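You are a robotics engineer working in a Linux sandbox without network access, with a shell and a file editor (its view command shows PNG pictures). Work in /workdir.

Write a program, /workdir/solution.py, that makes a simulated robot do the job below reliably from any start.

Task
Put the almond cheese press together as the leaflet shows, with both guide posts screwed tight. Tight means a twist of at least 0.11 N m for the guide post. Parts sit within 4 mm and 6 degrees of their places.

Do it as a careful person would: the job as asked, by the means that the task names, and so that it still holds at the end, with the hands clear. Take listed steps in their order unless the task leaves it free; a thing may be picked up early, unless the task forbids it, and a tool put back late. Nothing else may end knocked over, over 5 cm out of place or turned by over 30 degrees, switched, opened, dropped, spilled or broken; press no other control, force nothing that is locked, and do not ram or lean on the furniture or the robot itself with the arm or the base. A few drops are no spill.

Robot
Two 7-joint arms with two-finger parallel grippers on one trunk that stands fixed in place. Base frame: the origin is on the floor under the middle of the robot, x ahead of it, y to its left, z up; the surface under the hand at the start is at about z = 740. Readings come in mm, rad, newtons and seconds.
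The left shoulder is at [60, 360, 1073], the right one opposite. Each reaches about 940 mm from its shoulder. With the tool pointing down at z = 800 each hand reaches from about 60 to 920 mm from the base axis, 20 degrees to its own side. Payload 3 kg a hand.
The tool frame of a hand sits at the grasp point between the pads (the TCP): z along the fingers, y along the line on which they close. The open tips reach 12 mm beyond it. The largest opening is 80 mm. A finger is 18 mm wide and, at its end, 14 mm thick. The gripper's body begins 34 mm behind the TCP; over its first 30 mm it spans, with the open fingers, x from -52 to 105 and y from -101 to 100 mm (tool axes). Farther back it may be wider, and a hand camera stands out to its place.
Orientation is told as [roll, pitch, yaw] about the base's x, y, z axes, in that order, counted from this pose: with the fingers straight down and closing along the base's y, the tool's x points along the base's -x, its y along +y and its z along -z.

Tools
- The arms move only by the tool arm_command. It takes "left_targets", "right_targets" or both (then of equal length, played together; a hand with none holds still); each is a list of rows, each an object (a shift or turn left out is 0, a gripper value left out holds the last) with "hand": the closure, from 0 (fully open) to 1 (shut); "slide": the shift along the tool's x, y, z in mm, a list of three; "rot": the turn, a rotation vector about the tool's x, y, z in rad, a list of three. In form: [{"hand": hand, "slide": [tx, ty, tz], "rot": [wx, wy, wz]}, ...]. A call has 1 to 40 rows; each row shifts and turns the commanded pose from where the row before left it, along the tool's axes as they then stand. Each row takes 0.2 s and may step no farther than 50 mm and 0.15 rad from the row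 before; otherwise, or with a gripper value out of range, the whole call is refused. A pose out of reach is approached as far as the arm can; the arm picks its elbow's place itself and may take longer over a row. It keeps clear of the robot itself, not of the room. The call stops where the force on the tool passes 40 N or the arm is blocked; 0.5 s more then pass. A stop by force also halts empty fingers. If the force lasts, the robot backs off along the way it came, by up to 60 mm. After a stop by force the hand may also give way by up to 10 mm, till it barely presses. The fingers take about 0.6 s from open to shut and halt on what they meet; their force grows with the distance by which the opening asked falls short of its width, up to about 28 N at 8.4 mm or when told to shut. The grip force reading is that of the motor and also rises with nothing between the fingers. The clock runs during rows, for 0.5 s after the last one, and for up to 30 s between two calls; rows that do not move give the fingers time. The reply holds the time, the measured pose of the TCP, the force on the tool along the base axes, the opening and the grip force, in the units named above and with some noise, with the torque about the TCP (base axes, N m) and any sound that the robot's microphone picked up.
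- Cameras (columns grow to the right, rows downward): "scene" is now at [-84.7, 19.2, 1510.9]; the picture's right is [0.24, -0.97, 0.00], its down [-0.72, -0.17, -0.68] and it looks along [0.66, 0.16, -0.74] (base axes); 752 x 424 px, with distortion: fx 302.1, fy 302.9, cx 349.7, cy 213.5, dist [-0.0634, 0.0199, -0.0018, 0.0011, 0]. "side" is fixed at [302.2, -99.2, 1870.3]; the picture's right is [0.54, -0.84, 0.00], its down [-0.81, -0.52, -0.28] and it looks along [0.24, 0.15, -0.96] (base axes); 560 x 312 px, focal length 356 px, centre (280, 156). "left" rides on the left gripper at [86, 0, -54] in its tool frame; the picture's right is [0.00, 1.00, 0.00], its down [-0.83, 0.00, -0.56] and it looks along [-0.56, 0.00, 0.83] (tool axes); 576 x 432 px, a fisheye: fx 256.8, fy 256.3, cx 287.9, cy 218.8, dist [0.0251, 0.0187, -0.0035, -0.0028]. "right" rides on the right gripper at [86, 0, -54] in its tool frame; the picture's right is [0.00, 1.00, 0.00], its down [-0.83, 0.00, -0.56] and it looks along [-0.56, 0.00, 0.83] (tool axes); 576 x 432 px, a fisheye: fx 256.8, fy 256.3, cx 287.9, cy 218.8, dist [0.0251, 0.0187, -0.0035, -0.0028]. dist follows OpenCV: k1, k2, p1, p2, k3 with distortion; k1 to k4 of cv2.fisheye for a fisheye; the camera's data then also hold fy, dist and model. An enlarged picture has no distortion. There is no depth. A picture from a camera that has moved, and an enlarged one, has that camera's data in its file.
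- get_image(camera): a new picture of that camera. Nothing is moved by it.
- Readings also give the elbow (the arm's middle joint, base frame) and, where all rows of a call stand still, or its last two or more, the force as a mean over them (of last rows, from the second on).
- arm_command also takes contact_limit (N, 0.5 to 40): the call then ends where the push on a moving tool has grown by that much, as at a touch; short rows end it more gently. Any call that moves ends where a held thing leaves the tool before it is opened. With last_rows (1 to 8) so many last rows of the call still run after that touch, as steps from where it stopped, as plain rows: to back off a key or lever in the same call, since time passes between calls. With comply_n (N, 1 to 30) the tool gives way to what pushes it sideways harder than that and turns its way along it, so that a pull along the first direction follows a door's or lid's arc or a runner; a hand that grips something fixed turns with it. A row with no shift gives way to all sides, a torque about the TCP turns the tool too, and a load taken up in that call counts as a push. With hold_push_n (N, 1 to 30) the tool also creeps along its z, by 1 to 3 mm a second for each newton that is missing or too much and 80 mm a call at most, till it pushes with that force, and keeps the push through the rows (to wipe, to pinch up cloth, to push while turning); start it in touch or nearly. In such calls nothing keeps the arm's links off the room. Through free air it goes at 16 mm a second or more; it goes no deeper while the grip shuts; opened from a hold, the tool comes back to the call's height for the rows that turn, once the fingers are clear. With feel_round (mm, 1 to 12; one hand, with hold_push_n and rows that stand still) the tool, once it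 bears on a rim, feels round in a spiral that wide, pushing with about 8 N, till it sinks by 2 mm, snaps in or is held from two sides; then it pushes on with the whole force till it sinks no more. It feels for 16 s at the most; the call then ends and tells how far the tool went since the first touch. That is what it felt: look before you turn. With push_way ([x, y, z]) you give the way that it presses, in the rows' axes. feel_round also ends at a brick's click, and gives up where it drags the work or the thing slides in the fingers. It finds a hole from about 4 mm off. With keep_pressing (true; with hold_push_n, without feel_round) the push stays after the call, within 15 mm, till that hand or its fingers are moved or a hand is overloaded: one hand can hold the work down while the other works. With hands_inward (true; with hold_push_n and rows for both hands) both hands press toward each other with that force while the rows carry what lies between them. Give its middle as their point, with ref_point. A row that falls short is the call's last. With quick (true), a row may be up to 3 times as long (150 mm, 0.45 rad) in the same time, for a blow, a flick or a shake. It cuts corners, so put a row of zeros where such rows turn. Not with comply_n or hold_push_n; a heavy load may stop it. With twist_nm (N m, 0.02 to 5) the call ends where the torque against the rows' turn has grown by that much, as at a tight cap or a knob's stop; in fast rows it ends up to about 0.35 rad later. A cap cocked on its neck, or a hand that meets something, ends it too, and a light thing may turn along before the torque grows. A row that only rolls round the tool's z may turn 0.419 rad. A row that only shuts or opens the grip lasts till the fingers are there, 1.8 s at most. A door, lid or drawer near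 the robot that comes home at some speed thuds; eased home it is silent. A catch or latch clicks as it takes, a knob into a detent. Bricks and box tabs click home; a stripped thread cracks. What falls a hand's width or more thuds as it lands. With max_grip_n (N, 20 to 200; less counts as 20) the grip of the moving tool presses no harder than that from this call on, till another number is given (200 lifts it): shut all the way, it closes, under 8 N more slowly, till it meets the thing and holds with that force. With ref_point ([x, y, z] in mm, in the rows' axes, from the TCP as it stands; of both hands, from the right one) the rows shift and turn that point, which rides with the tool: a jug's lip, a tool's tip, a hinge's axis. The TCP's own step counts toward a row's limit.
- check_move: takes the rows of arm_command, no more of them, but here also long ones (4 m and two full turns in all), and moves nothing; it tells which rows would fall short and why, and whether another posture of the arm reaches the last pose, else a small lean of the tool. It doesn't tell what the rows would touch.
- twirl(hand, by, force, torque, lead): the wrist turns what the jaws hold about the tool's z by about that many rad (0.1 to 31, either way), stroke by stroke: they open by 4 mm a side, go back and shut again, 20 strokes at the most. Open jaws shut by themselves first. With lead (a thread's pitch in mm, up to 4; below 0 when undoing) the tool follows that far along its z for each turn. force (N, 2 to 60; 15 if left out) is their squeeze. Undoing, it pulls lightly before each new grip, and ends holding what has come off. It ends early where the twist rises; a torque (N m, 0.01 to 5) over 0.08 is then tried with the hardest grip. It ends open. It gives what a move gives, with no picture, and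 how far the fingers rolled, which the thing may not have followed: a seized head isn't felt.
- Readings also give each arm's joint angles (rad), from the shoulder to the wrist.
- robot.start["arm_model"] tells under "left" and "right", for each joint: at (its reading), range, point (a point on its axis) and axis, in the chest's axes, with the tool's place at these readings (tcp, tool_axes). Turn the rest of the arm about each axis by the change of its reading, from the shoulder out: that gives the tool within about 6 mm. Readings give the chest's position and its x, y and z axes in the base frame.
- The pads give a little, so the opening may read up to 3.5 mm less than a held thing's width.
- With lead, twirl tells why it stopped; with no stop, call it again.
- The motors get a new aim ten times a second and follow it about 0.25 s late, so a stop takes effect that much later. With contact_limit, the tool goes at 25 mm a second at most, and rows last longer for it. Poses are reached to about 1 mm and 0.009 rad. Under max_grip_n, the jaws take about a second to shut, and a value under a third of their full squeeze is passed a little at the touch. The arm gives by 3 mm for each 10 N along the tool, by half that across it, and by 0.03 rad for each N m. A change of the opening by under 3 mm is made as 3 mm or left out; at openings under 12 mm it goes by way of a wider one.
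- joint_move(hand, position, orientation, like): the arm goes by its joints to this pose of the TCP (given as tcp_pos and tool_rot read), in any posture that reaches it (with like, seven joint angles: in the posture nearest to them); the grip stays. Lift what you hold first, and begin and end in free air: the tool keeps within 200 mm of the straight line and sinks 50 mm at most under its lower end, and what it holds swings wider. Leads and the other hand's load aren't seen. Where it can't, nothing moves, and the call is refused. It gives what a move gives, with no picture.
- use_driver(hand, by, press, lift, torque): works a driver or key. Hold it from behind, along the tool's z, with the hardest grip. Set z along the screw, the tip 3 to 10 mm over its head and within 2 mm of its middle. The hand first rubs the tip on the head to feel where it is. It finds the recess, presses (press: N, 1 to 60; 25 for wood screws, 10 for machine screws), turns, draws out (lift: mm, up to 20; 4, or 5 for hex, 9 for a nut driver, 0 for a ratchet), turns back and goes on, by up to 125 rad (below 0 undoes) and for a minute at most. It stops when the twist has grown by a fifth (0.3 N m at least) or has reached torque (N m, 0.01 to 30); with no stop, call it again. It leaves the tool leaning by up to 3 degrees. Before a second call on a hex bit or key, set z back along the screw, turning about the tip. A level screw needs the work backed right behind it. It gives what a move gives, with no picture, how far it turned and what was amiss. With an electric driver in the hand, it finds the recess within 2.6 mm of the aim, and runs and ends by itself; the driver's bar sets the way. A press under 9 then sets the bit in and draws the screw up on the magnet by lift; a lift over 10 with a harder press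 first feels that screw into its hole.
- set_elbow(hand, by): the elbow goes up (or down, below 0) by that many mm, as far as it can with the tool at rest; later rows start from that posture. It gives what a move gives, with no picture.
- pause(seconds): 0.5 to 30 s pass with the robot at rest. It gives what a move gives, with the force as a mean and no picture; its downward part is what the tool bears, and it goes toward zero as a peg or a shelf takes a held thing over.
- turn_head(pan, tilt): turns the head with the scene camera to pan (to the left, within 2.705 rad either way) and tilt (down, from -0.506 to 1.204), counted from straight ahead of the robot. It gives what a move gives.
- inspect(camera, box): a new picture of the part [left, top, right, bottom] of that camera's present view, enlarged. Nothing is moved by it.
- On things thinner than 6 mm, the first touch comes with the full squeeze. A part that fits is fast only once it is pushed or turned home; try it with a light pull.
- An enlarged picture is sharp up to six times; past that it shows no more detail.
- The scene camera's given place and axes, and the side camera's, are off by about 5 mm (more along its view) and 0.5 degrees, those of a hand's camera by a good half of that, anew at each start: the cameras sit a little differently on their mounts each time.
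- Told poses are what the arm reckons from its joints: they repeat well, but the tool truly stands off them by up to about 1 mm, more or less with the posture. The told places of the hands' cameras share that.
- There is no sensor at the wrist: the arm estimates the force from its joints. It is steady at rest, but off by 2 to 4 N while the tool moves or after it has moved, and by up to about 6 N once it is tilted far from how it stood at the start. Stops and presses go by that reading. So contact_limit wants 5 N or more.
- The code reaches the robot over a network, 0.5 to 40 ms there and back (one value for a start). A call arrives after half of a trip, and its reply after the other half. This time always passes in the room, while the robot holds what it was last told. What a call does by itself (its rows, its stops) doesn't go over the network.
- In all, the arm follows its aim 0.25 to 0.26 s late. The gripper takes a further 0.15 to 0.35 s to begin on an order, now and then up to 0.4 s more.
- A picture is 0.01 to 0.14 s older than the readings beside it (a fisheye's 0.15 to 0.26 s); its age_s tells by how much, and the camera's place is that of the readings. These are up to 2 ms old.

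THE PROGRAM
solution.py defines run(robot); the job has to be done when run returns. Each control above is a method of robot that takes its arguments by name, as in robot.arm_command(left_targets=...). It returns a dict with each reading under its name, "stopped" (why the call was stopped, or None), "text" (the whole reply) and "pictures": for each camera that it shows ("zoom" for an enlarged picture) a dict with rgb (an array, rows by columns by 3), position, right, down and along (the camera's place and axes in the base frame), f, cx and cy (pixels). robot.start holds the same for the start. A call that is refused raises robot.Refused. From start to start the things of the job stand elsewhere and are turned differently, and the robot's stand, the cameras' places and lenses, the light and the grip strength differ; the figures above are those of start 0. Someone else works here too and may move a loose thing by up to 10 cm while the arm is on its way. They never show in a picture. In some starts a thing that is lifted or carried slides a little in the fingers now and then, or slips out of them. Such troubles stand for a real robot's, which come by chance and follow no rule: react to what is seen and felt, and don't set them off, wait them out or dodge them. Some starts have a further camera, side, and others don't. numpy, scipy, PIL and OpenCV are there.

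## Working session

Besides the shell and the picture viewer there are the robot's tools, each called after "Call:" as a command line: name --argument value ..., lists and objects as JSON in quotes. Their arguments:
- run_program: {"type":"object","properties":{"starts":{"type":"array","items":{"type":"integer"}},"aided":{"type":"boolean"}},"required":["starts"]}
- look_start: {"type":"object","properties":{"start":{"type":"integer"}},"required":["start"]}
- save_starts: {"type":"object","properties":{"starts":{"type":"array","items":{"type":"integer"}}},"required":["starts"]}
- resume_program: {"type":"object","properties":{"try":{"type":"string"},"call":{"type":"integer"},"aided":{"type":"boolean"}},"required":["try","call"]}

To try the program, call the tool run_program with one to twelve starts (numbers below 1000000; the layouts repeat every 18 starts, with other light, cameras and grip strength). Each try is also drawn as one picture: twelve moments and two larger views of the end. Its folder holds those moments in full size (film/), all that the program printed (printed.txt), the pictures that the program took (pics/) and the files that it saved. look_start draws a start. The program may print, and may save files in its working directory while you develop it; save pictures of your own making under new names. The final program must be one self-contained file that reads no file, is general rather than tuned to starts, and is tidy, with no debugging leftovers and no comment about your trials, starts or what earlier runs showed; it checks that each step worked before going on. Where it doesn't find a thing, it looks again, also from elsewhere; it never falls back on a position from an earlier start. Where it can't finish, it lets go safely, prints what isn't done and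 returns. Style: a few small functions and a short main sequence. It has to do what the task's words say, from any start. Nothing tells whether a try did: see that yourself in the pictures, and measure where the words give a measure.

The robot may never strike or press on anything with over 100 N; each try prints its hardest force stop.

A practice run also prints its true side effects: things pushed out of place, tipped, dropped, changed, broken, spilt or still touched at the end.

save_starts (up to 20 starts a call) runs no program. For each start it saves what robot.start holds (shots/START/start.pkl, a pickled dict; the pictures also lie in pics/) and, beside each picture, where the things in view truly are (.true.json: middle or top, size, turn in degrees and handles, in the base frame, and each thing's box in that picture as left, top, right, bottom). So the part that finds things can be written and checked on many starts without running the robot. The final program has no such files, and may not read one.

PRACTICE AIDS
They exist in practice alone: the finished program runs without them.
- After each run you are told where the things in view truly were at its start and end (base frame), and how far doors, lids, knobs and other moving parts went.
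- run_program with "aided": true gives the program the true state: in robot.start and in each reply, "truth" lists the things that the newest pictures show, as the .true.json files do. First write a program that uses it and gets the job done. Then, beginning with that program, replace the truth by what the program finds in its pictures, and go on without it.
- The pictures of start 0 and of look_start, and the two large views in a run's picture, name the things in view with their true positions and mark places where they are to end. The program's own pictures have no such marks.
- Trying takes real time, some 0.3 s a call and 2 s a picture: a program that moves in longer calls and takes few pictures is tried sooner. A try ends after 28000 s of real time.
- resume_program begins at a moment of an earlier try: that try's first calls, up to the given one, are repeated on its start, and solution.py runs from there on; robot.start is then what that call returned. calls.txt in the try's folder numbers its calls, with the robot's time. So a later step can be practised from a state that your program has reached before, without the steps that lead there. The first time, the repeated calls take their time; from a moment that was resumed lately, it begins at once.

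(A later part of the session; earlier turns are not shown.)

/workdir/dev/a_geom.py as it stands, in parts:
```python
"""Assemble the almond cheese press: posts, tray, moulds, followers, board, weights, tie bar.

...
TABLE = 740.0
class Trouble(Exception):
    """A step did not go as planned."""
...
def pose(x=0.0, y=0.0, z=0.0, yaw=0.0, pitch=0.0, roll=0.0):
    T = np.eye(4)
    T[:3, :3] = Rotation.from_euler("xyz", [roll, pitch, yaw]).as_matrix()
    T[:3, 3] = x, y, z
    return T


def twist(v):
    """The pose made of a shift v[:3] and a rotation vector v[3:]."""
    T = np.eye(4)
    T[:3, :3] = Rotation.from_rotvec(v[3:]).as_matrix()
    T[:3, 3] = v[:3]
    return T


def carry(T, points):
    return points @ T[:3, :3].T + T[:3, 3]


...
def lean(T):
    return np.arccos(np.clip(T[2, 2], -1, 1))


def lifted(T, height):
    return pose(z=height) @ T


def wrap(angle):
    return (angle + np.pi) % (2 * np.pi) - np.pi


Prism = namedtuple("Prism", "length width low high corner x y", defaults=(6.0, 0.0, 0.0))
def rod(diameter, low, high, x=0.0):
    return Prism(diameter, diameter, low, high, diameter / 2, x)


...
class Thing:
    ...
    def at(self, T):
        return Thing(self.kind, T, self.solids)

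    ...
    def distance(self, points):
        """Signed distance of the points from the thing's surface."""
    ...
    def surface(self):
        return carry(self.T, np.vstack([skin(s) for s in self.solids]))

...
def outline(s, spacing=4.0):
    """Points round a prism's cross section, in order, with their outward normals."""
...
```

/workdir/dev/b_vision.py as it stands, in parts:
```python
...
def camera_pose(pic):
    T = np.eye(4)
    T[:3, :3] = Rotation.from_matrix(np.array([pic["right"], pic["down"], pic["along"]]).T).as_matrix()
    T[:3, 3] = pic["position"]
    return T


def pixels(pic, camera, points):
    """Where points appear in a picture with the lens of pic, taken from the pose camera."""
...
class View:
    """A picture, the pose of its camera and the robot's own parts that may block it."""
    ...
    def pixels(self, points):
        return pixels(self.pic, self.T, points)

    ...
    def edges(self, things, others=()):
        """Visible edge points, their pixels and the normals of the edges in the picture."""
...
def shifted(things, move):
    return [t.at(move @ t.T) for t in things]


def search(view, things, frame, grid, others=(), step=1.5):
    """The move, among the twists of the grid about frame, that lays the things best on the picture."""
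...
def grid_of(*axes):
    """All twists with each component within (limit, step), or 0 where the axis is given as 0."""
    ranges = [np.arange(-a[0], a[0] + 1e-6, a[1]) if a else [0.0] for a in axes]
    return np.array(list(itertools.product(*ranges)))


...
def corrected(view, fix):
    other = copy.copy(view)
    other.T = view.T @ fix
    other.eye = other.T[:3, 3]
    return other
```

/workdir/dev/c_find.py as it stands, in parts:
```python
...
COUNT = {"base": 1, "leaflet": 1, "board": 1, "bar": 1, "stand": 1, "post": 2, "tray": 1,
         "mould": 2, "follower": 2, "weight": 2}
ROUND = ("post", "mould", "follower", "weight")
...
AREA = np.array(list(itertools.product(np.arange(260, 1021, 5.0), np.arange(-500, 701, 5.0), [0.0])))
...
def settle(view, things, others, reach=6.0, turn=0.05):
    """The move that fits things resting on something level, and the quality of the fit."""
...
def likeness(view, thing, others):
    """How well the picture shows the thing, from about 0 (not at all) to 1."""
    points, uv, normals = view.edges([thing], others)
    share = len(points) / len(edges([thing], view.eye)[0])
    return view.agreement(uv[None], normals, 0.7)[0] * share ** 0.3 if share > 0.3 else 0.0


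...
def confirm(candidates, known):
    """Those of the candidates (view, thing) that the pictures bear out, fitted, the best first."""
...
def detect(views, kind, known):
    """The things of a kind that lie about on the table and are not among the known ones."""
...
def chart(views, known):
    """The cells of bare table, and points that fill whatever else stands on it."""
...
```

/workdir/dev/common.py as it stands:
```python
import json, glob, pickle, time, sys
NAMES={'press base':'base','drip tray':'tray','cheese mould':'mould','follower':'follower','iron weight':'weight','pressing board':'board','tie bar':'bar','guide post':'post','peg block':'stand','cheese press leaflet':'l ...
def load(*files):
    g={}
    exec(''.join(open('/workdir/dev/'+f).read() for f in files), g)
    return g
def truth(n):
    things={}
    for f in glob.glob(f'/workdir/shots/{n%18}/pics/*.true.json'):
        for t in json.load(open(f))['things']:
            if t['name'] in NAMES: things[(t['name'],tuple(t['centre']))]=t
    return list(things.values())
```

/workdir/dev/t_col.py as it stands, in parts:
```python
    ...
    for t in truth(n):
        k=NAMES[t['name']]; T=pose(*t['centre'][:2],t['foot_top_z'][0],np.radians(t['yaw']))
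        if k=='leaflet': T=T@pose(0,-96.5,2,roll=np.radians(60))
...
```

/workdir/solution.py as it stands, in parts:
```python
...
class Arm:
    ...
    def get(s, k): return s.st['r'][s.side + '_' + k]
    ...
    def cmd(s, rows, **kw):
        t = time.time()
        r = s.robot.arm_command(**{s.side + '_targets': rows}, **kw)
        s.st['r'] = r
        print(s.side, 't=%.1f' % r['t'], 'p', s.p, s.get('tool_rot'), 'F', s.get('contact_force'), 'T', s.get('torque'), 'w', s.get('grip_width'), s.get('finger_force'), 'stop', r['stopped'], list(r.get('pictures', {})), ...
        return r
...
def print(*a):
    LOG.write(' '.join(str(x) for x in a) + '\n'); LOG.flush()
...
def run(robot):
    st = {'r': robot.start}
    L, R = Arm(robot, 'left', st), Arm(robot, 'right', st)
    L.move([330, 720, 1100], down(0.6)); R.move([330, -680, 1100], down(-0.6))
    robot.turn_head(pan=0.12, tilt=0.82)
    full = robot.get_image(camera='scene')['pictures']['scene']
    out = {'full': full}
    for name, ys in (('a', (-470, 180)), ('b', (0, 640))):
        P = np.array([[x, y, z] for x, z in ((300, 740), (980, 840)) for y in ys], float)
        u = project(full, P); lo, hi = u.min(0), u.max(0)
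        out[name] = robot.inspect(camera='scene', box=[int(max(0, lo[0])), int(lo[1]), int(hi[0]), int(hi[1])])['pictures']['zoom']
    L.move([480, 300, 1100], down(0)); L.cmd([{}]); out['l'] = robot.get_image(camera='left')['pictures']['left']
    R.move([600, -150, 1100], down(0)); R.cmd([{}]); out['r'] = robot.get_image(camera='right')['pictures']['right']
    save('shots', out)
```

View /workdir/pics/m.png

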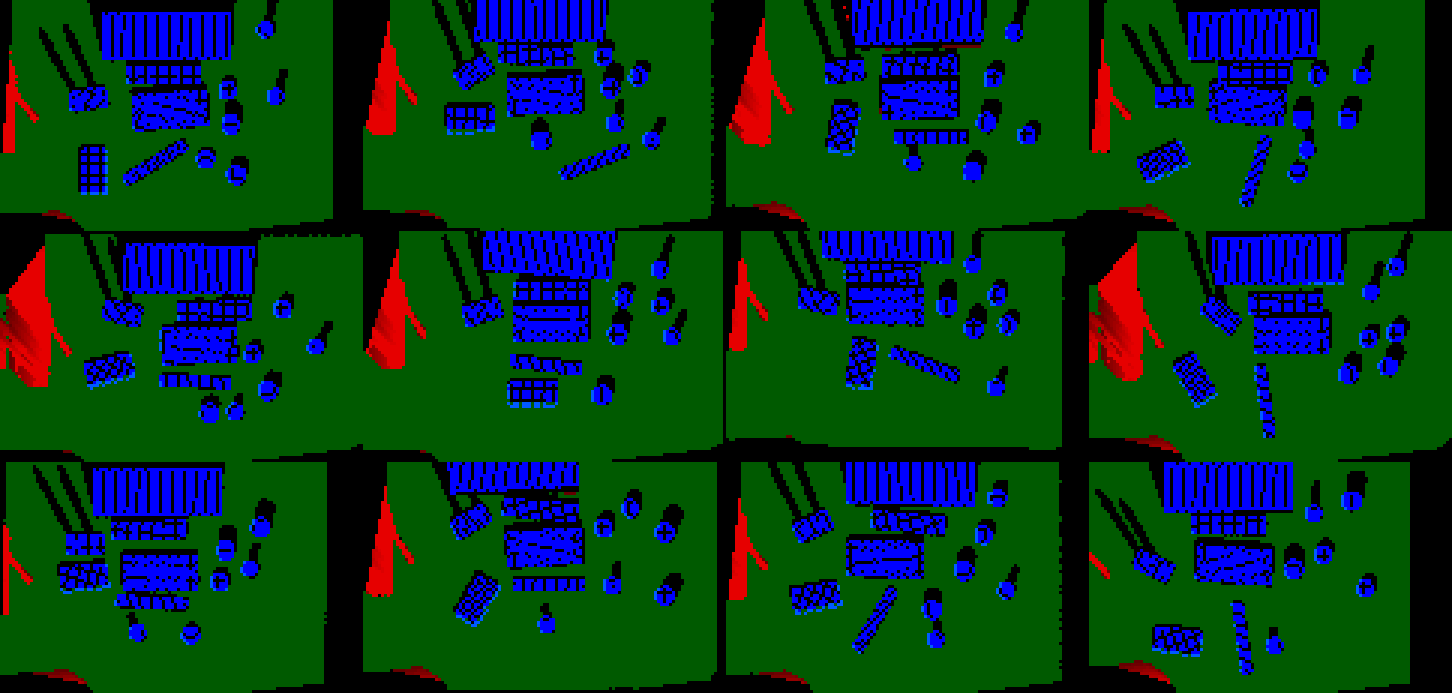

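```bash
cd /workdir/dev; cat > d_arm.py <<'E'
# ---------------------------------------------------------------- one arm

# A hand pose has z up and the camera toward -x when the fingers point down; FLIP gives the tool frame.
FLIP = np.diag([-1.0, 1.0, -1.0, 1.0])
PALM = [Prism(48, 204, 34, 125), Prism(24, 34, 47, 85, 1.0, 40)]
BODY = PALM + [Prism(34, 24, 52, 87, 1.0, -89), Prism(50, 10, 70, 100, 1.0, -50), rod(110, 110, 260)]


def fingers(opening):
    return [Prism(18, thick, low, high, 1.0, 0.0, side * (opening + thick) / 2)
            for side in (-1, 1) for thick, low, high in ((14, -12, 7), (27, 7, 34))]


class Arm:
    def __init__(self, robot, side):
        self.robot, self.side, self.sign = robot, side, 1 if side == "left" else -1
        self.shoulder = np.array([60, 360 * self.sign, 1073])
        self.home = pose(330, 710 * self.sign, 1100, 0.6 * self.sign)
        self.read(robot.start)
        self.lens = robot.start["pictures"][side]
        self.mount = inv(self.T) @ camera_pose(self.lens)
        self.correction = np.eye(4)
        self.load = None

    def read(self, reply):
        self.T = pose(*reply[self.side + "_tcp_pos"], *reply[self.side + "_tool_rot"][::-1])
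        self.opening = reply[self.side + "_grip_width"]
        return reply

    def command(self, rows, **options):
        """Play the rows; returns why they were stopped, or None."""
        for k in range(0, len(rows), 40):
            reply = self.read(self.robot.arm_command(**{self.side + "_targets": rows[k:k + 40]}, **options))
            if reply["stopped"]:
                return reply["stopped"]
        return None

    def wrist(self, T):
        """Where the wrist lies, in the hand's axes, with the hand at T."""
        toward = carry(inv(T), self.shoulder)[:2]
        return np.r_[88 * toward / norm(toward), 207]

    def roll(self, T):
        """How far the last joint is from the middle of its range, with the hand at T."""
        x, y, _ = self.wrist(T)
        return wrap(np.arctan2(y, -x) + self.sign * np.pi / 4)

    def stretch(self, T):
        return norm(carry(T, self.wrist(T)) - self.shoulder)

    def reaches(self, T):
        return 290 < self.stretch(T) < 706 and abs(self.roll(T)) < 2.6

    def path(self, start, goal, step, turn=0.13):
        """Poses along the straight line, turning the way that keeps the last joint in its range."""
        ends = []
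        for T in (start, goal):
            roll, pitch, yaw = Rotation.from_matrix(T[:3, :3]).as_euler("xyz")
            x, y, _ = T[:3, 3] - self.shoulder
            expected = np.arctan2(y, x) - self.sign * np.pi / 4 + self.roll(T)
            ends.append(np.r_[T[:3, 3], expected + wrap(yaw - expected), pitch, roll])
        change = ends[1] - ends[0]
        count = int(max(norm(change[:3]) / step, norm(change[3:]) / turn)) + 1
        return [pose(*p) for p in np.linspace(*ends, count + 1)]

    def go(self, goal, step, **options):
        tool = [T @ FLIP for T in self.path(self.T, goal, step)]
        steps = [inv(a) @ b for a, b in zip(tool, tool[1:])]
        return self.command([{"slide": s[:3, 3].tolist(), "rot": Rotation.from_matrix(s[:3, :3]).as_rotvec().tolist()}
                             for s in steps], **options)

    def move(self, goal, within=3.0):
        """Move through free air till the hand is that near to the goal."""
        for _ in range(4):
            off = inv(goal) @ self.T
            if norm(off[:3, 3]) + 100 * Rotation.from_matrix(off[:3, :3]).magnitude() < within:
                return
            stopped = self.go(goal, 35.0)
            if stopped:
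                raise Trouble(f"the {self.side} hand was stopped: {stopped}")
        if norm(goal[:3, 3] - self.T[:3, 3]) > 3:
            raise Trouble(f"the {self.side} hand fell short")

    def lower(self, goal):
        """Go down gently to the goal or to a touch; returns the height that is left."""
        self.go(goal, 3.0, contact_limit=7)
        return self.T[2, 3] - goal[2, 3]

    def grip(self, opening):
        self.command([{"hand": float(np.clip(1 - opening / 80, 0, 1))}])

    def look(self, things=()):
        """A picture from the hand's camera, enlarged on the things if there are any."""
        self.command([{}])
        if things:
            uv = pixels(self.lens, self.T @ self.mount, np.vstack([t.surface() for t in things]))
            box = np.r_[uv.min(0) - 14, uv.max(0) + 14].clip([110, 40, 300, 60], [276, 370, 466, 390])
            pic = self.robot.inspect(camera=self.side, box=[int(b) for b in box])["pictures"]["zoom"]
        else:
            pic = self.robot.get_image(camera=self.side)["pictures"][self.side]
        return View(pic, self.correction, [Thing("hand", self.T, PALM + fingers(self.opening))])


E
cat > e_cell.py <<'E'
# ---------------------------------------------------------------- the work place

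class Cell:
    """The robot and what it knows of the table."""

    def __init__(self, robot):
        self.robot = robot
        self.arms = [Arm(robot, "left"), Arm(robot, "right")]
        self.press, self.loose = [], []
        self.bare = self.clutter = np.zeros((0, 3))
        self.correction = np.eye(4)

    def others(self, *things):
        return [t for t in self.press + self.loose if t not in things]

    def obstacles(self, *without):
        return np.vstack([self.clutter] + [t.surface() for t in self.others(*without)])


def clearance(thing, points):
    near = points[norm(points[:, :2] - thing.xy, axis=1) < 280]
    return thing.distance(near).min(initial=100.0)


def body(arm, T):
    return Thing("hand", T, BODY + [Prism(130, 130, 140, 280, 65.0, *arm.wrist(T)[:2])])


def travel(cell, arm, goal):
    """Up, across and down, no higher than the hand and its load need to stay clear."""
    for other in cell.arms:
        if other is not arm and norm(other.T[:3, 3] - other.home[:3, 3]) > 20:
            travel(cell, other, other.home)
    points = cell.obstacles(arm.load)
    points = np.vstack([points, AREA[::7] + [0, 0, TABLE]])

    def clear(T):
        moving = [body(arm, T), Thing("hand", T, fingers(arm.opening))]
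        if arm.load:
            moving.append(arm.load.at(T @ arm.hold))
        return all(clearance(thing, points) > 20 for thing in moving)

    for height in np.arange(min(arm.T[2, 3], goal[2, 3]), 1150, 15):
        ends = [lifted(T, max(0, height - T[2, 3])) for T in (arm.T, goal)]
        if all(clear(T) for T in arm.path(*ends, 25.0, 0.2)):
            break
    for T in (*ends, goal):
        arm.move(T)


def scene_views(cell):
    """With the arms aside: the head's whole picture and two enlarged halves of the table."""
    for arm in cell.arms:
        travel(cell, arm, arm.home)
    whole = cell.robot.get_image(camera="scene")["pictures"]["scene"]
    pics = [whole]
    for span in ((-470, 180), (0, 640)):
        uv = pixels(whole, camera_pose(whole), np.array([[x, y, z] for x, z in ((300, 740), (980, 840)) for y in span]))
        box = np.r_[uv.min(0), uv.max(0)].clip(0, whole["rgb"].shape[1::-1] * 2)
        pics.append(cell.robot.inspect(camera="scene", box=[int(b) for b in box])["pictures"]["zoom"])
    return [View(pic, cell.correction) for pic in pics]


def calibrate_hand(cell, arm, base):
    """Find how the hand's camera sits on its mount, from views of the base from several sides."""
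    x, y = base.xy - arm.shoulder[:2]
    views = []
    for turn, height in ((0, 1080), (-1.5, 980), (-0.7, 1040), (0, 970), (0.7, 1040), (1.5, 980)):
        T = pose(*base.xy, height, np.arctan2(y, x) + turn) @ pose(-150)
        if arm.reaches(T):
            travel(cell, arm, T)
            views.append(arm.look([base.at(base.T @ np.diag([1.2, 1.4, 1, 1]))]))
    base.T = settle(views[0], [base], [], 36, 0.06)[0] @ base.T
    move, fix, quality = refine(views, [base], base.T, [3, 3, 0.3, 0, 0, 0.02], [], (5, 3, 2, 1.2, 0.7),
                                [2, 2, 3, 0.005, 0.005, 0.005])
    if quality < 0.5:
        raise Trouble(f"the {arm.side} camera does not see the base clearly")
    base.T, arm.correction = move @ base.T, arm.correction @ fix


def calibrate(cell):
    """Find the base, and from it how the three cameras truly sit."""
    for arm in cell.arms:
        arm.move(lifted(arm.T, max(0, 1080 - arm.T[2, 3])))
        arm.move(arm.home)
    cell.robot.turn_head(pan=0.12, tilt=0.82)
    _, *halves = scene_views(cell)
    found = detect(halves, "base", [])
    if not found:
        raise Trouble("the base is not to be seen")
    base, seen = found[0], found[0].T
    cell.press = [base]
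    for arm in cell.arms[::-1]:
        calibrate_hand(cell, arm, base)
    eye = halves[0].T
    turn = Rotation.align_vectors(carry(inv(eye), base.T[None, :3, 3]), carry(inv(eye), seen[None, :3, 3]))[0]
    rough = twist(np.r_[0, 0, 0, turn.as_rotvec()])
    _, fix, _ = refine([corrected(v, rough) for v in halves], [base], base.T, np.zeros(6), [], (5, 3, 2, 1.2),
                       [5, 5, 10, 0.01, 0.01, 0.01])
    cell.correction = cell.correction @ rough @ fix


def survey(cell):
    """Find all loose things anew."""
    whole, *halves = scene_views(cell)
    before, known = cell.loose, list(cell.press)
    for kind, count in COUNT.items():
        count -= sum(t.kind == kind for t in known)
        views = [whole] if kind == "leaflet" else halves
        hints = [t for t in before if t.kind == kind]
        if kind == "post":
            hints += [Thing(kind, t.T @ pose(x, 0, 14)) for t in known if t.kind == "stand" for x in (-32, 32)]
        found = confirm(itertools.product(views, hints), known)[:count]
        if len(found) < count:
            found += detect(views, kind, known + found)
        known += found[:count]
    cell.loose = known[len(cell.press):]
    cell.bare, cell.clutter = chart(halves, known)


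E
cat > f_job.py <<'E'
# ---------------------------------------------------------------- planning

HOVER = 60.0
SPARE = 20.0
Grasp = namedtuple("Grasp", "T width cost")
# Where the fingers may take a part: (x, y, z, yaw) in its frame, its width there, a cost.
HOLDS = {
    "post": [((0, 0, 143, 0), 20, 0)],
    "tray": [((0, y, 22, 0), 1, 0) for y in (-38.7, 38.7)],
    "mould": [((0, 0, 42, 0), 58, 0)],
    "follower": [((0, 0, 61, 0), 24, 0)],
    "board": [((x, 0, 16, 0), 52, abs(x) / 30) for x in (-24, -12, 0, 12, 24)]
    + [((48, 0, 33, yaw), 10, 1) for yaw in np.radians([-120, -105, -90, -75, -60, 60, 75, 90, 105, 120])],
    "weight": [((0, 0, 19, 0), 54, 0)],
    "bar": [((0, 0, 16, 0), 30, 0)],
}


@lru_cache(None)
def grasps(kind):
    points = Thing(kind, np.eye(4)).surface()
    options = [Grasp(pose(*place, pitch), width, cost + 3 * abs(pitch)) for place, width, cost in HOLDS[kind]
               for pitch in (0, 0.15, -0.15, 0.3, -0.3, 0.45, 0.6, 0.75)]
    return [g for g in options if clearance(Thing("hand", g.T, BODY), points) > 4]


def stance(arm, kind, T, grasp, points):
    """The best way to hold a part at T by the grasp: (cost, the part's pose turned to suit)."""
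    best = np.inf, None
    for yaw in np.radians(np.arange(0, 360, 15 if kind in ROUND else 180)):
        hand = T @ pose(yaw=yaw) @ grasp.T
        cost = 2 * lean(hand) + 0.1 * arm.roll(hand) ** 2 + max(0, arm.stretch(hand) - 680) / 25
        if cost < best[0] and lean(hand) < 0.9 and arm.reaches(hand) and arm.reaches(lifted(hand, HOVER)):
            tips = Thing("hand", hand, fingers(min(80, grasp.width + SPARE)))
            room, tip_room = clearance(body(arm, hand), points), clearance(tips, points)
            cost += max(0, 25 - room) / 8 + max(0, 12 - tip_room) / 8
            if cost < best[0] and room > 5 and tip_room > 2:
                best = cost, T @ pose(yaw=yaw)
    return best


Plan = namedtuple("Plan", "cost arm grasp start end")


def plan(cell, part, start, ends, into_press):
    """The best way for one hand to carry a part from start to one of the ends, or None."""
    points, best = cell.obstacles(part), Plan(np.inf, None, None, None, None)
    for grasp, arm in itertools.product(sorted(grasps(part.kind), key=lambda g: g.cost), cell.arms):
        if grasp.cost > best.cost or into_press and lean(grasp.T) > (0 if part.kind == "post" else 0.35):
            continue
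        taking, first = stance(arm, part.kind, start, grasp, points)
        for extra, end in ends:
            if grasp.cost + taking + extra < best.cost:
                putting, last = stance(arm, part.kind, end, grasp, points)
                if grasp.cost + taking + extra + putting < best.cost:
                    best = Plan(grasp.cost + taking + extra + putting, arm, grasp, first, last)
    return best if best.arm else None


def free_spots(cell, part):
    """Places on the bare table, between the arms, where the part could wait: (cost, pose)."""
    taken, bare = cKDTree(cell.obstacles(part)[:, :2]), cKDTree(cell.bare[:, :2])
    spots = []
    for x, y, yaw in itertools.product(range(350, 651, 25), range(-200, 351, 25),
                                       [0] if part.kind in ROUND else np.radians(range(0, 180, 30))):
        T = pose(x, y, TABLE, yaw)
        foot = carry(T, outline(part.solids[0], 9.0)[0])[:, :2]
        room = taken.query(foot)[0].min()
        if room > 25 and np.mean(bare.query(foot)[0] < 10) > 0.5 and foot[:, 0].min() > 310:
            spots.append((max(0, 70 - room) / 15 + norm([x - 500, y - 50]) / 300 + abs(np.cos(yaw)) / 3, T))
    return sorted(spots, key=lambda spot: spot[0])[:12]


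# ---------------------------------------------------------------- handling

def glance(cell, arm, part):
    """Bring the part and its neighbours up to date from the hand's wide view."""
    view = arm.look()
    for thing in [part] + [t for t in cell.others(part, *cell.press) if t.distance(arm.T[None, :3, 3]) < 200]:
        others = cell.others(thing)
        moved = thing.at(settle(view, [thing], others, 12)[0] @ thing.T)
        if likeness(view, moved, others) > 0.4:
            thing.T = moved.T
        elif thing is part:
            raise Trouble(f"the {part.kind} is not where it was")


def check_hold(arm, width):
    """Make sure that the load is in the fingers, and find how it sits there."""
    part = arm.load
    part.T = arm.T @ arm.hold
    view = arm.look([part])
    if arm.opening > width - 5:
        grid = grid_of((6, 1.5), 0, (9, 1.5), 0, (0.12, 0.015), 0)
        rough = search(view, [part], arm.T, grid)
        fine, _, quality = refine([view], shifted([part], rough), arm.T,
                                  [2, 0.5, 2, 0.01, 0.03, 0.01 * (part.kind not in ROUND)])
        if quality > 0.4:
            part.T = fine @ rough @ part.T
            arm.hold = inv(arm.T) @ part.T
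            return
    arm.load = None
    raise Trouble(f"the {part.kind} is not in the fingers")


def take(cell, part, way):
    arm, grasp = way.arm, way.grasp
    part.T = way.start
    arm.grip(grasp.width + SPARE)
    travel(cell, arm, lifted(part.T @ grasp.T, HOVER))
    glance(cell, arm, part)
    arm.move(lifted(part.T @ grasp.T, HOVER), 0.8)
    if arm.lower(part.T @ grasp.T) > 3:
        raise Trouble(f"the fingers met something on the way to the {part.kind}")
    arm.grip(0)
    arm.load, arm.hold = part, inv(arm.T) @ part.T
    arm.go(lifted(arm.T, 30), 8.0)
    check_hold(arm, grasp.width)


def release(arm, width):
    arm.load.T = arm.T @ arm.hold
    arm.grip(width + SPARE)
    arm.load = None
    arm.move(lifted(arm.T, HOVER))


def set_down(cell, way):
    arm = way.arm
    travel(cell, arm, lifted(way.end @ inv(arm.hold), 25))
    check_hold(arm, way.grasp.width)
    arm.move(lifted(way.end @ inv(arm.hold), 25))
    arm.lower(lifted(way.end @ inv(arm.hold), -1))
    part = arm.load
    release(arm, way.grasp.width)
    glance(cell, arm, part)


def set_aside(cell, part, slot=None):
    """Bring a part to a free spot; with a slot, to one from where it can be fitted."""
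    spots = free_spots(cell, part)
    if slot is not None:
        spots = [(cost + way.cost, T) for cost, T in spots if (way := plan(cell, part, T, [(0, slot)], True))]
    way = plan(cell, part, part.T, spots, False)
    if not way:
        raise Trouble(f"no hand can get at the {part.kind}")
    take(cell, part, way)
    set_down(cell, way)


# ---------------------------------------------------------------- the press

# Each step: the part, what carries it, its place on that, and how far it goes down once it is in.
Step = namedtuple("Step", "kind support height depth")
STEPS = {"post": Step("post", "base", 26, 13), "tray": Step("tray", "base", 26, 5), "mould": Step("mould", "tray", 1.2, 23),
         "follower": Step("follower", "mould", 3, 52), "board": Step("board", "base", 79, 90),
         "weight": Step("weight", "board", 16, 26), "bar": Step("bar", "base", 177.5, 18)}


def sight(cell, arm, support, above):
    """Measure the support from beside the place, where the load hides little of it."""
    def seen(T):
        eye = (T @ arm.mount)
        points = edges([support], eye[:3, 3], cell.others(support, arm.load) + [arm.load.at(T @ arm.hold)])[0]
        return np.sum(norm(pixels(arm.lens, eye, points) - [288, 216], axis=1) < 175)

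    options = [above @ pose(x, y) for x, y in ((0, 0), (-30, 0), (-30, 45), (-30, -45), (-50, 80), (-50, -80))]
    options = [lifted(T, above[2, 3] - T[2, 3]) for T in options]
    points = cell.obstacles(arm.load)
    options = [T for T in options if arm.reaches(T) and clearance(body(arm, T), points) > 10] or [above]
    travel(cell, arm, max(options, key=seen))
    arm.load.T = arm.T @ arm.hold
    view = arm.look([support])
    move, quality = settle(view, [support], cell.others(support))
    if quality < 0.4:
        raise Trouble(f"the {support.kind} is not where it was")
    for thing in cell.press:
        thing.T = move @ thing.T


def screw(arm):
    for _ in range(4):
        reply = arm.read(arm.robot.twirl(hand=arm.side, by=30, force=20, torque=0.2, lead=1.25))
        if "twist" in reply["text"]:
            break


def insert(cell, way, support, depth):
    arm, part = way.arm, way.arm.load
    place = inv(support.T) @ way.end
    sight(cell, arm, support, lifted(way.end @ inv(arm.hold), depth + 25))
    travel(cell, arm, lifted(support.T @ place @ inv(arm.hold), depth + 25))
    check_hold(arm, way.grasp.width)
    goal = support.T @ place @ inv(arm.hold)
    arm.move(lifted(goal, depth + 6), 0.5)
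    left = arm.lower(lifted(goal, -1.5))
    if part.kind == "post":
        screw(arm)
    release(arm, way.grasp.width)
    part.T = support.T @ place
    view = arm.look([part])
    others = cell.others(part)
    move, _, quality = refine([view], [part], part.T, [2, 2, 2, 0.02, 0.02, 0.02], others)
    part.T = move @ part.T
    cell.loose.remove(part)
    cell.press.append(part)


def fit(cell, kind, support, x):
    step = STEPS[kind]
    slot = support.T @ pose(x, 0, step.height)
    part = min((t for t in cell.loose if t.kind == kind), key=lambda t: norm(t.xy - slot[:2, 3]))
    way = plan(cell, part, part.T, [(0, slot)], True)
    if not way:
        set_aside(cell, part, slot)
        way = plan(cell, part, part.T, [(0, slot)], True)
    take(cell, part, way)
    insert(cell, way, support, step.depth)
    return part


def run(robot):
    cell = Cell(robot)
    calibrate(cell)
    survey(cell)
    base = cell.press[0]
    side = np.sign(-base.T[1, 0])
    set_aside(cell, next(t for t in cell.loose if t.kind == "board"))
    for x in (100, -100):
        fit(cell, "post", base, side * x)
    tray = fit(cell, "tray", base, 0)
    moulds = [fit(cell, "mould", tray, x) for x in (-36, 36)]
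    for mould in moulds:
        fit(cell, "follower", mould, 0)
    board = fit(cell, "board", base, 0)
    for x in (-48, 48):
        fit(cell, "weight", board, x)
    fit(cell, "bar", base, 0)
    for arm in cell.arms:
        travel(cell, arm, arm.home)
E
cat > z_dev.py <<'E'


# ================================================================ development only
import functools, pickle, time, traceback
LOG = open('log.txt', 'w')
NAMES = {'press base': 'base', 'drip tray': 'tray', 'cheese mould': 'mould', 'follower': 'follower', 'iron weight': 'weight',
         'pressing board': 'board', 'tie bar': 'bar', 'guide post': 'post', 'peg block': 'stand', 'cheese press leaflet': 'leaflet'}
DEV = {'n': 0, 'depth': 0, 'truth': [], 'pic': 0, 'fit': 0}
np.set_printoptions(precision=2, suppress=True, linewidth=200)


def log(*a):
    LOG.write('  ' * DEV['depth'] + ' '.join(str(x) for x in a) + '\n'); LOG.flush()


def pv(T):
    r = Rotation.from_matrix(T[:3, :3]).as_euler('xyz')
    return '(%.1f %.1f %.1f | %.3f %.3f %.3f)' % (*T[:3, 3], *r[::-1])


def tv(T):
    return '[%.2f %.2f %.2f | %.4f %.4f %.4f]' % (*T[:3, 3], *Rotation.from_matrix(T[:3, :3]).as_rotvec())


def vs_truth(t):
    c = [q for q in DEV['truth'] if NAMES.get(q['name']) == t.kind]
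    if not c or t.kind == 'leaflet':
        return ''
    q = min(c, key=lambda q: norm(np.array(q['centre'][:2]) - t.xy))
    return 'TRUE %s z%s yaw %s tilt %s err %s' % (q['centre'][:2], q['foot_top_z'], q['yaw'], q['tilt'], t.xy - q['centre'][:2])


def show(x):
    if isinstance(x, Thing): return x.kind + pv(x.T)
    if isinstance(x, Arm): return x.side
    if isinstance(x, Cell): return ''
    if type(x).__name__ == 'Plan': return 'Plan(%.2f %s g%s w%s from %s to %s)' % (x.cost, x.arm.side, pv(x.grasp.T), x.grasp.width, pv(x.start), pv(x.end))
    if isinstance(x, np.ndarray) and x.shape == (4, 4): return pv(x)
    return str(x)[:120]


class Spy:
    def __init__(s, robot):
        s._r, s.start, s.Refused = robot, robot.start, robot.Refused
        DEV['truth'] = robot.start.get('truth', [])

    def __getattr__(s, name):
        def call(**kw):
            r = getattr(s._r, name)(**kw)
            DEV['n'] += 1
            if r.get('truth'):
                DEV['truth'] = r['truth']
            side = kw.get('hand') or next((k[:-8] for k in kw if k.endswith('_targets')), None)
            opts = {k: v for k, v in kw.items() if not k.endswith('_targets')}
            if name in ('get_image', 'inspect'):
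                DEV['pic'] += 1
                log('#%d' % DEV['n'], name, opts, 'pic', DEV['pic'])
            elif side and side + '_tcp_pos' in r:
                rows = kw.get(side + '_targets', [])
                if rows != [{}] or r['stopped']:
                    log('#%d t%.0f' % (DEV['n'], r['t']), name[:5], side[0], len(rows), opts or '', r[side + '_tcp_pos'], r[side + '_tool_rot'], 'F', r[side + '_contact_force'],
                        'w', r[side + '_grip_width'], r[side + '_finger_force'], r['stopped'] or '')
                extra = [l for l in r['text'].splitlines() if not l.startswith(('left_', 'right_', 't:', 'chest', 'head pan'))]
                if extra: log('   TEXT', ' / '.join(extra)[:700])
            else:
                log('#%d' % DEV['n'], name, opts, r.get('text', '')[:100].replace('\n', ' '))
            return r
        return call


def traced(name):
    f = globals()[name]
    @functools.wraps(f)
    def g(*a, **k):
        log('>', name, *[show(x) for x in a]); DEV['depth'] += 1
        try:
            return f(*a, **k)
        except Trouble as e:
            log('!! TROUBLE', e); raise
        finally:
            DEV['depth'] -= 1
            if name == 'survey':
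                for t in a[0].press + a[0].loose: log('   ', show(t), vs_truth(t))
            if name == 'calibrate':
                log('corr', [tv(x.correction) for x in a[0].arms + [a[0]]])
            if name == 'check_hold':
                log('hold', pv(a[0].hold))
    globals()[name] = g


for _n in ('calibrate', 'calibrate_hand', 'survey', 'glance', 'check_hold', 'take', 'release', 'set_down', 'set_aside', 'sight', 'screw', 'insert', 'fit',
           'verify', 'recover', 'seat', 'put_back'):
    if _n in globals(): traced(_n)

_refine = refine
def refine(views, things, frame, sigma, others=(), *a, **k):
    move, fix, q = _refine(views, things, frame, sigma, others, *a, **k)
    names = [f.name for f in traceback.extract_stack()]
    if 'confirm' not in names:
        t = things[0].at(move @ things[0].T)
        v = corrected(views[0], fix)
        DEV['fit'] += 1
        log('fit%d' % DEV['fit'], show(t), 'd', tv(inv(things[0].T) @ t.T), 'q %.2f like %.2f' % (q, likeness(v, t, others)), vs_truth(t))
        im = cv2.resize(v.pic['rgb'], None, fx=1.5, fy=1.5)
        for u in v.edges(shifted(things, move), others)[1]:
            cv2.circle(im, tuple(int(x) for x in ((u + 0.5) * 1.5 - 0.5) * 8), 8, (255, 0, 255), -1, cv2.LINE_AA, 3)
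        cv2.putText(im, 'fit%d %s q%.2f' % (DEV['fit'], t.kind, q), (5, 22), 0, 0.8, (255, 255, 0), 2)
        cv2.imwrite('fit%03d.jpg' % DEV['fit'], im[..., ::-1], [cv2.IMWRITE_JPEG_QUALITY, 85])
    return move, fix, q


_run = run
def run(robot):
    t0 = time.time()
    try:
        _run(Spy(robot))
    except Exception:
        log(traceback.format_exc()); print(traceback.format_exc()[-600:])
    print('real %.0f s cpu %.0f s' % (time.time() - t0, time.process_time()))
E
cat > build.sh <<'E'
#!/bin/bash
# usage: build.sh [extra files]
cd /workdir/dev; cat a_geom.py b_vision.py c_find.py d_arm.py e_cell.py f_job.py "$@" > ../solution.py; python3 -m py_compile ../solution.py && wc -l ../solution.py
E
chmod +x build.sh; ./build.sh z_dev.py; python3 - <<'E'
import pickle
for n in range(18):
    s=pickle.load(open(f'/workdir/shots/{n}/start.pkl','rb'))
    print(n,s['chest position'],s['left_tcp_pos'],s['left_tool_rot'],s['right_tcp_pos'],s['right_tool_rot'],s['arm_model']['left']['joints'][0]['point'] if 'joints' in s['arm_model']['left'] else list(s['arm_model']['left']))
print(s['text'])
E
```

```text
1058 ../solution.py
0 [0.1, 0.2, 1073.1] [584.0, 323.3, 1077.7] [0.0, 0.0, 0.0] [494.8, -187.5, 1027.5] [0.0, -0.002, 0.0] ['at', 'range', 'point', 'axis', 'slides', 'tcp', 'tool_axes']
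1 [0.1, 0.0, 1073.1] [531.1, 212.4, 1026.4] [0.0, 0.0, 0.002] [480.0, -190.9, 1092.1] [0.0, 0.0, 0.0] ['at', 'range', 'point', 'axis', 'slides', 'tcp', 'tool_axes']
2 [0.1, -0.2, 1072.9] [591.9, 170.9, 1075.5] [0.002, 0.0, -0.004] [549.2, -304.0, 1080.6] [0.0, 0.0, 0.0] ['at', 'range', 'point', 'axis', 'slides', 'tcp', 'tool_axes']
3 [0.1, 0.1, 1073.0] [602.7, 190.7, 1025.1] [0.0, 0.0, 0.002] [529.2, -186.6, 1091.1] [0.003, 0.0, -0.002] ['at', 'range', 'point', 'axis', 'slides', 'tcp', 'tool_axes']
4 [-0.1, -0.0, 1072.9] [524.0, 231.7, 1069.2] [0.0, 0.0, 0.0] [548.3, -140.0, 1057.3] [0.0, 0.0, 0.0] ['at', 'range', 'point', 'axis', 'slides', 'tcp', 'tool_axes']
5 [0.1, 0.1, 1073.0] [535.5, 178.5, 1049.6] [0.0, 0.0, 0.002] [481.8, -329.2, 1036.5] [0.0, 0.0, 0.0] ['at', 'range', 'point', 'axis', 'slides', 'tcp', 'tool_axes']
6 [0.1, 0.2, 1073.0] [523.6, 159.4, 988.9] [0.0, 0.0, 0.002] [454.8, -248.9, 1033.7] [0.0, 0.0, 0.0] ['at', 'range', 'point', 'axis', 'slides', 'tcp', 'tool_axes']
7 [-0.1, 0.0, 1073.1] [564.9, 318.0, 1062.6] [0.0, -0.002, 0.0] [572.9, -228.8, 1008.0] [0.0, 0.0, -0.002] ['at', 'range', 'point', 'axis', 'slides', 'tcp', 'tool_axes']
8 [-0.0, 0.2, 1073.0] [634.7, 200.7, 1045.4] [0.0, 0.0, 0.0] [538.2, -236.4, 1069.8] [0.0, 0.0, 0.002] ['at', 'range', 'point', 'axis', 'slides', 'tcp', 'tool_axes']
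9 [-0.1, -0.2, 1072.9] [474.0, 341.2, 1033.6] [0.0, 0.002, 0.001] [483.5, -39.3, 1012.1] [0.0, 0.0, 0.0] ['at', 'range', 'point', 'axis', 'slides', 'tcp', 'tool_axes']
10 [-0.0, 0.1, 1072.9] [478.7, 273.8, 1035.6] [0.001, 0.0, 0.002] [653.2, -167.1, 993.0] [0.002, 0.0, 0.002] ['at', 'range', 'point', 'axis', 'slides', 'tcp', 'tool_axes']
11 [0.1, 0.1, 1073.0] [531.4, 232.9, 1004.8] [0.0, 0.0, 0.0] [484.8, -177.8, 1055.7] [0.003, 0.0, 0.004] ['at', 'range', 'point', 'axis', 'slides', 'tcp', 'tool_axes']
12 [0.0, -0.1, 1073.0] [578.6, 353.6, 1078.6] [0.0, 0.0, 0.002] [599.4, -210.1, 1013.0] [0.0, 0.002, 0.0] ['at', 'range', 'point', 'axis', 'slides', 'tcp', 'tool_axes']
13 [-0.1, 0.1, 1073.0] [505.3, 265.4, 989.8] [0.0, 0.0, 0.0] [508.7, -164.0, 988.6] [0.0, 0.0, 0.0] ['at', 'range', 'point', 'axis', 'slides', 'tcp', 'tool_axes']
14 [0.0, 0.1, 1073.1] [519.1, 266.8, 1081.1] [0.0, 0.0, 0.0] [659.2, -149.0, 1072.5] [0.0, 0.002, -0.002] ['at', 'range', 'point', 'axis', 'slides', 'tcp', 'tool_axes']
15 [-0.1, -0.0, 1072.9] [556.9, 264.1, 1017.0] [0.0, 0.0, 0.0] [593.9, -239.6, 1036.1] [0.0, -0.002, 0.003] ['at', 'range', 'point', 'axis', 'slides', 'tcp', 'tool_axes']
16 [0.0, -0.1, 1073.0] [482.4, 378.7, 1065.5] [0.0, 0.0, 0.0] [643.7, -189.6, 1059.0] [0.0, 0.0, 0.0] ['at', 'range', 'point', 'axis', 'slides', 'tcp', 'tool_axes']
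17 [-0.0, -0.0, 1072.9] [568.7, 273.9, 1090.8] [0.0, 0.002, 0.002] [615.6, -131.0, 1058.7] [0.0, 0.0, 0.0] ['at', 'range', 'point', 'axis', 'slides', 'tcp', 'tool_axes']
t: 0.0
left_tcp_pos: [568.7, 273.9, 1090.8]
left_tool_rot: [0.0, 0.002, 0.002]
left_contact_force: [0.0, 0.0, 0.0]
left_torque: [0.0, 0.0, 0.0]
left_grip_width: 80.0
left_finger_force: 0.0
left_joint angles: [0.094, -0.108, 0.072, 2.143, 0.009, 1.108, 0.162]
left_elbow: [107.0, 350.0, 1396.0]
right_tcp_pos: [615.6, -131.0, 1058.7]
right_tool_rot: [0.0, 0.0, 0.0]
right_contact_force: [0.0, 0.0, 0.0]
right_torque: [0.0, 0.0, 0.0]
right_grip_width: 80.0
right_finger_force: 0.1
right_joint angles: [0.312, 0.169, 0.084, 1.885, -0.016, 1.089, 0.401]
right_elbow: [186.0, -312.0, 1371.0]
chest position: [-0.0, -0.0, 1072.9]
chest axes: [[1.0, 0.0004, 0.0], [-0.0004, 1.0, 0.0], [0.0, 0.0, 1.0]]
head pan, tilt: [0.14, 0.864]
```

```bash
cd /workdir/dev; cat > t_plan.py <<'E'
from common import *
G=load('a_geom.py','b_vision.py','c_find.py','d_arm.py','e_cell.py','f_job.py')
globals().update(G)
class Fake:
    def __init__(s,n): s.start=pickle.load(open(f'/workdir/shots/{n}/start.pkl','rb'))
def world(n):
    cell=Cell(Fake(n))
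    for t in truth(n):
        k=NAMES[t['name']]; y=np.radians(t['yaw'])
        T=pose(*t['centre'][:2],t['foot_top_z'][0],y)
        if k=='leaflet': T=T@pose(0,-96.5,2,roll=np.radians(60))
        (cell.press if k=='base' else cell.loose).append(Thing(k,T))
    cell.bare=AREA[(AREA[:,1]>-440)&(AREA[:,0]>290)][::3]+[0,0,740]
    cl=[]
    for f in glob.glob(f'/workdir/shots/{n}/pics/*scene.true.json'):
        for t in json.load(open(f))['things']:
            if t['name'] not in NAMES and 'leaflet' not in t['name']:
                cl.append(Thing('x',pose(*t['centre'][:2],t['foot_top_z'][0],np.radians(t['yaw'])),[Prism(*t['size'][:2],0,t['size'][2],1.0)]).surface())
    cell.clutter=np.vstack(cl)
    return cell
def d(w): return '%s p%.2f x%.0f c%.1f'%(w.arm.side[0],Rotation.from_matrix(w.grasp.T[:3,:3]).as_euler('xyz')[1],w.grasp.T[0,3],w.cost)
def take(cell,part,way): out.append(part.kind[:3]+'['+d(way)+']'); cell.cur=part
def set_down(cell,way): cell.cur.T=way.end; out.append('@%d,%d'%tuple(way.end[:2,3]))
def insert(cell,way,support,depth): cell.cur.T=way.end; cell.loose.remove(cell.cur); cell.press.append(cell.cur)
G.update(take=take,set_down=set_down,insert=insert,calibrate=lambda c:0,survey=lambda c:0,travel=lambda *a:0)
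if __name__=='__main__':
  for n in range(int(sys.argv[1]),18,2):
    out=[]; t0=time.time(); c=world(n); G['Cell']=lambda r:c
    try: G['run'](None)
    except Exception as e: out.append('FAIL %r'%e)
    print(n,'%.0fs'%(time.time()-t0),' '.join(out),flush=True)
E
export OMP_NUM_THREADS=1; (python3 t_plan.py 0 > /tmp/o0 2>&1 & python3 t_plan.py 1 > /tmp/o1 2>&1; wait); cat /tmp/o0 /tmp/o1
```

```text
0 3s boa[l p0.00 x0 c2.1] @350,-175 pos[l p0.00 x0 c0.0] pos[l p0.00 x0 c0.0] tra[l p0.00 x0 c2.1] mou[r p-0.15 x0 c3.2] mou[r p0.15 x0 c3.1] FAIL Trouble('no hand can get at the follower')
Traceback (most recent call last):
  File "/workdir/dev/t_plan.py", line 28, in <module>
    out=[]; t0=time.time(); c=world(n); G['Cell']=lambda r:c
                              ~~~~~^^^
  File "/workdir/dev/t_plan.py", line 19, in world
    cell.clutter=np.vstack(cl)
                 ~~~~~~~~~^^^^
ValueError: need at least one array to concatenate
1 4s boa[l p0.00 x48 c2.9] @350,75 pos[l p0.00 x0 c0.0] pos[l p0.00 x0 c0.0] tra[l p0.00 x0 c1.9] mou[r p-0.15 x0 c3.1] mou[l p-0.15 x0 c3.1] FAIL Trouble('no hand can get at the follower')
3 4s boa[l p0.00 x48 c2.6] @350,75 pos[l p0.00 x0 c0.0] pos[l p0.00 x0 c0.0] tra[l p0.00 x0 c1.9] mou[r p-0.15 x0 c3.1] mou[l p-0.15 x0 c3.1] FAIL Trouble('no hand can get at the follower')
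5 4s boa[r p0.00 x48 c2.1] @400,225 pos[l p0.00 x0 c0.0] pos[l p0.00 x0 c0.0] tra[l p0.00 x0 c1.9] mou[r p-0.15 x0 c3.2] mou[r p0.15 x0 c3.2] FAIL Trouble('no hand can get at the follower')
7 2s boa[l p0.30 x48 c4.6] @425,50 pos[l p0.00 x0 c0.0] pos[l p0.00 x0 c0.0] tra[l p0.00 x0 c1.9] mou[l p0.30 x0 c4.4] mou[l p-0.15 x0 c3.4] FAIL Trouble('no hand can get at the follower')
9 2s boa[l p0.00 x0 c1.4] @475,-150 pos[l p0.00 x0 c0.0] pos[l p0.00 x0 c0.0] tra[l p0.00 x0 c1.9] mou[r p-0.30 x0 c3.6] mou[r p0.15 x0 c3.5] FAIL Trouble('no hand can get at the follower')
11 3s boa[l p-0.15 x48 c3.6] @400,-75 pos[l p0.00 x0 c0.0] pos[l p0.00 x0 c0.0] tra[l p0.00 x0 c1.9] mou[r p-0.30 x0 c3.4] mou[r p0.15 x0 c3.2] FAIL Trouble('no hand can get at the follower')
13 3s boa[l p0.00 x48 c1.9] @400,0 pos[l p0.00 x0 c0.0] pos[l p0.00 x0 c0.0] tra[l p0.00 x0 c2.0] mou[l p0.15 x0 c3.2] mou[l p-0.15 x0 c3.1] FAIL Trouble('no hand can get at the follower')
15 3s boa[l p0.00 x48 c2.4] @425,-150 pos[l p0.00 x0 c0.0] pos[l p0.00 x0 c0.0] tra[l p0.00 x0 c2.0] mou[l p0.30 x0 c3.1] mou[l p-0.15 x0 c3.2] FAIL Trouble('no hand can get at the follower')
17 4s boa[l p0.00 x48 c1.9] @375,-100 pos[l p0.00 x0 c0.0] pos[l p0.00 x0 c0.0] tra[l p0.00 x0 c2.0] mou[l p0.30 x0 c3.1] mou[r p0.15 x0 c3.3] FAIL Trouble('no hand can get at the follower')
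```

```bash
cd /workdir/dev; sed -i 's/"follower": \[((0, 0, 61, 0), 24, 0)\]/"follower": [((0, 0, 70, 0), 24, 0)]/' f_job.py; sed -i 's/    cl=\[\]/    cl=[np.zeros((0,3))]/' t_plan.py
export OMP_NUM_THREADS=1; (python3 t_plan.py 0 > /tmp/o0 2>&1 & python3 t_plan.py 1 > /tmp/o1 2>&1; wait); cat /tmp/o0 /tmp/o1 | sed 's/ p0.00//g; s/ x0//g'
```

```text
0 1s boa[l c2.1] @350,-175 pos[l c0.0] pos[l c0.0] tra[l c2.1] mou[r p-0.15 c3.2] mou[r p0.15 c3.1] fol[l c1.8] fol[r c1.8] boa[l x24 c3.4] wei[r c2.8] wei[r p0.15 c4.6] bar[r c0.0]
2 5s boa[l p-0.15 x48 c3.5] @350,200 pos[l c0.0] pos[l c0.0] tra[l c1.9] mou[l p0.15 c3.2] mou[r p0.15 c3.2] fol[l c1.7] fol[r c1.7] boa[r c4.0] @525,200 boa[l x24 c3.4] wei[r p-0.30 c4.8] wei[r c2.2] bar[l c0.0]
4 1s boa[l x48 c2.2] @400,-175 pos[l c0.0] pos[l c0.0] tra[l c1.8] mou[l p0.15 c3.3] mou[l p-0.15 c3.2] fol[l c1.8] fol[r c2.3] boa[l x24 c3.4] wei[r p0.30 c5.6] wei[r c2.4] bar[l c0.1]
6 1s boa[l p-0.15 x48 c3.7] @350,-100 pos[l c0.2] pos[l c0.0] tra[r c1.9] mou[r p0.15 c3.2] mou[l p0.15 c3.2] fol[r c1.7] fol[r p-0.30 c4.6] boa[l x24 c3.4] wei[r p-0.15 c4.2] wei[r c2.2] FAIL Trouble('no hand can get at the bar')
8 2s boa[l x48 c1.7] @425,-75 pos[l c0.1] pos[l c0.0] tra[l c2.1] mou[r p-0.15 c3.1] mou[r p0.15 c3.2] fol[r c2.3] fol[r p0.30 c4.4] boa[r x24 c3.4] wei[r c2.2] wei[r c2.8] bar[l c0.2]
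10 2s boa[l x48 c3.3] @525,50 pos[l c0.0] pos[l c0.0] tra[l c1.9] mou[l p0.15 c3.2] mou[l p-0.15 c3.1] fol[r p-0.30 c3.7] fol[r c1.8] boa[l x24 c3.6] wei[l c2.2] wei[r c2.2] bar[l c0.0]
12 1s boa[l x48 c2.4] @375,75 pos[l c0.0] pos[l c0.0] tra[l c2.0] mou[l p0.15 c3.2] mou[l p-0.15 c3.3] fol[l c1.7] fol[r c2.1] boa[l x24 c3.4] wei[r p-0.30 c4.9] wei[r c2.3] FAIL Trouble('no hand can get at the bar')
14 6s boa[l p-0.15 x48 c3.7] @450,-175 pos[l c0.0] pos[l c0.0] tra[l c1.8] mou[l p0.30 c3.2] mou[l p-0.15 c3.1] fol[l c1.8] fol[l p-0.15 c3.5] boa[l x24 c3.4] wei[r c2.6] @500,50 wei[l c2.2] wei[r p0.60 c8.5] @500,50 wei[l c2.6] bar[l c0.1]
16 3s boa[l c1.6] @450,-75 pos[l c0.1] pos[l c0.0] tra[l c1.9] mou[l p0.30 c3.1] mou[r p-0.30 c7.4] @475,325 mou[l p-0.15 c3.2] fol[l c1.8] fol[r p-0.30 c6.5] boa[l x24 c3.4] wei[l c2.9] wei[r c3.0] bar[l c0.2]
1 5s boa[l x48 c2.9] @350,75 pos[l c0.0] pos[l c0.0] tra[l c1.9] mou[r p-0.15 c3.1] mou[l p-0.15 c3.1] fol[r p-0.15 c3.0] fol[r p0.75 c9.2] @550,-100 fol[r c1.7] boa[l x24 c3.4] wei[l c2.2] wei[r c2.2] bar[l c0.0]
3 2s boa[l x48 c2.6] @350,75 pos[l c0.0] pos[l c0.0] tra[l c1.9] mou[r p-0.15 c3.1] mou[l p-0.15 c3.1] fol[l c1.7] fol[r p-0.30 c4.7] boa[l x24 c3.4] wei[r c2.7] wei[r c2.2] FAIL Trouble('no hand can get at the bar')
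5 2s boa[r x48 c2.1] @400,225 pos[l c0.0] pos[l c0.0] tra[l c1.9] mou[r p-0.15 c3.2] mou[r p0.15 c3.2] fol[l c1.8] fol[r c1.8] boa[r x24 c3.3] wei[r c3.7] wei[r c2.8] FAIL Trouble('no hand can get at the bar')
7 7s boa[l p0.30 x48 c4.6] @425,50 pos[l c0.0] pos[l c0.0] tra[l c1.9] mou[l p0.30 c4.4] mou[l p-0.15 c3.4] fol[r p0.75 c9.2] @525,225 fol[l c1.8] fol[l c2.3] boa[l x24 c3.4] wei[r c2.9] @450,50 wei[l c2.2] wei[r c3.2] @450,50 wei[l c2.7] bar[l c0.1]
9 2s boa[l c1.4] @475,-150 pos[l c0.0] pos[l c0.0] tra[l c1.9] mou[r p-0.30 c3.6] mou[r p0.15 c3.5] fol[l c1.7] fol[r c2.0] boa[l x24 c3.4] wei[l c2.3] wei[r c2.2] FAIL Trouble('no hand can get at the bar')
11 2s boa[l p-0.15 x48 c3.6] @400,-75 pos[l c0.0] pos[l c0.0] tra[l c1.9] mou[r p-0.30 c3.4] mou[r p0.15 c3.2] fol[l c1.7] fol[r c1.9] boa[l x24 c3.5] wei[r p-0.15 c4.7] wei[r p0.15 c3.7] FAIL Trouble('no hand can get at the bar')
13 3s boa[l x48 c1.9] @400,0 pos[l c0.0] pos[l c0.0] tra[l c2.0] mou[l p0.15 c3.2] mou[l p-0.15 c3.1] fol[l c1.7] fol[r p-0.15 c4.1] boa[l x24 c3.4] wei[r p0.60 c8.3] @475,0 wei[l c2.1] wei[r c3.1] bar[l c0.0]
15 3s boa[l x48 c2.4] @425,-150 pos[l c0.0] pos[l c0.0] tra[l c2.0] mou[l p0.30 c3.1] mou[l p-0.15 c3.2] fol[l c1.8] fol[r p-0.15 c4.2] boa[l x24 c3.4] wei[r p-0.15 c4.8] @550,-25 wei[l c2.2] wei[r p0.15 c5.1] bar[l c0.1]
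17 2s boa[l x48 c1.9] @375,-100 pos[l c0.0] pos[l c0.0] tra[l c2.0] mou[l p0.30 c3.1] mou[r p0.15 c3.3] fol[l c2.6] fol[r c1.8] boa[l x24 c3.4] wei[r p-0.30 c5.0] wei[r c2.2] bar[l c0.2]
```

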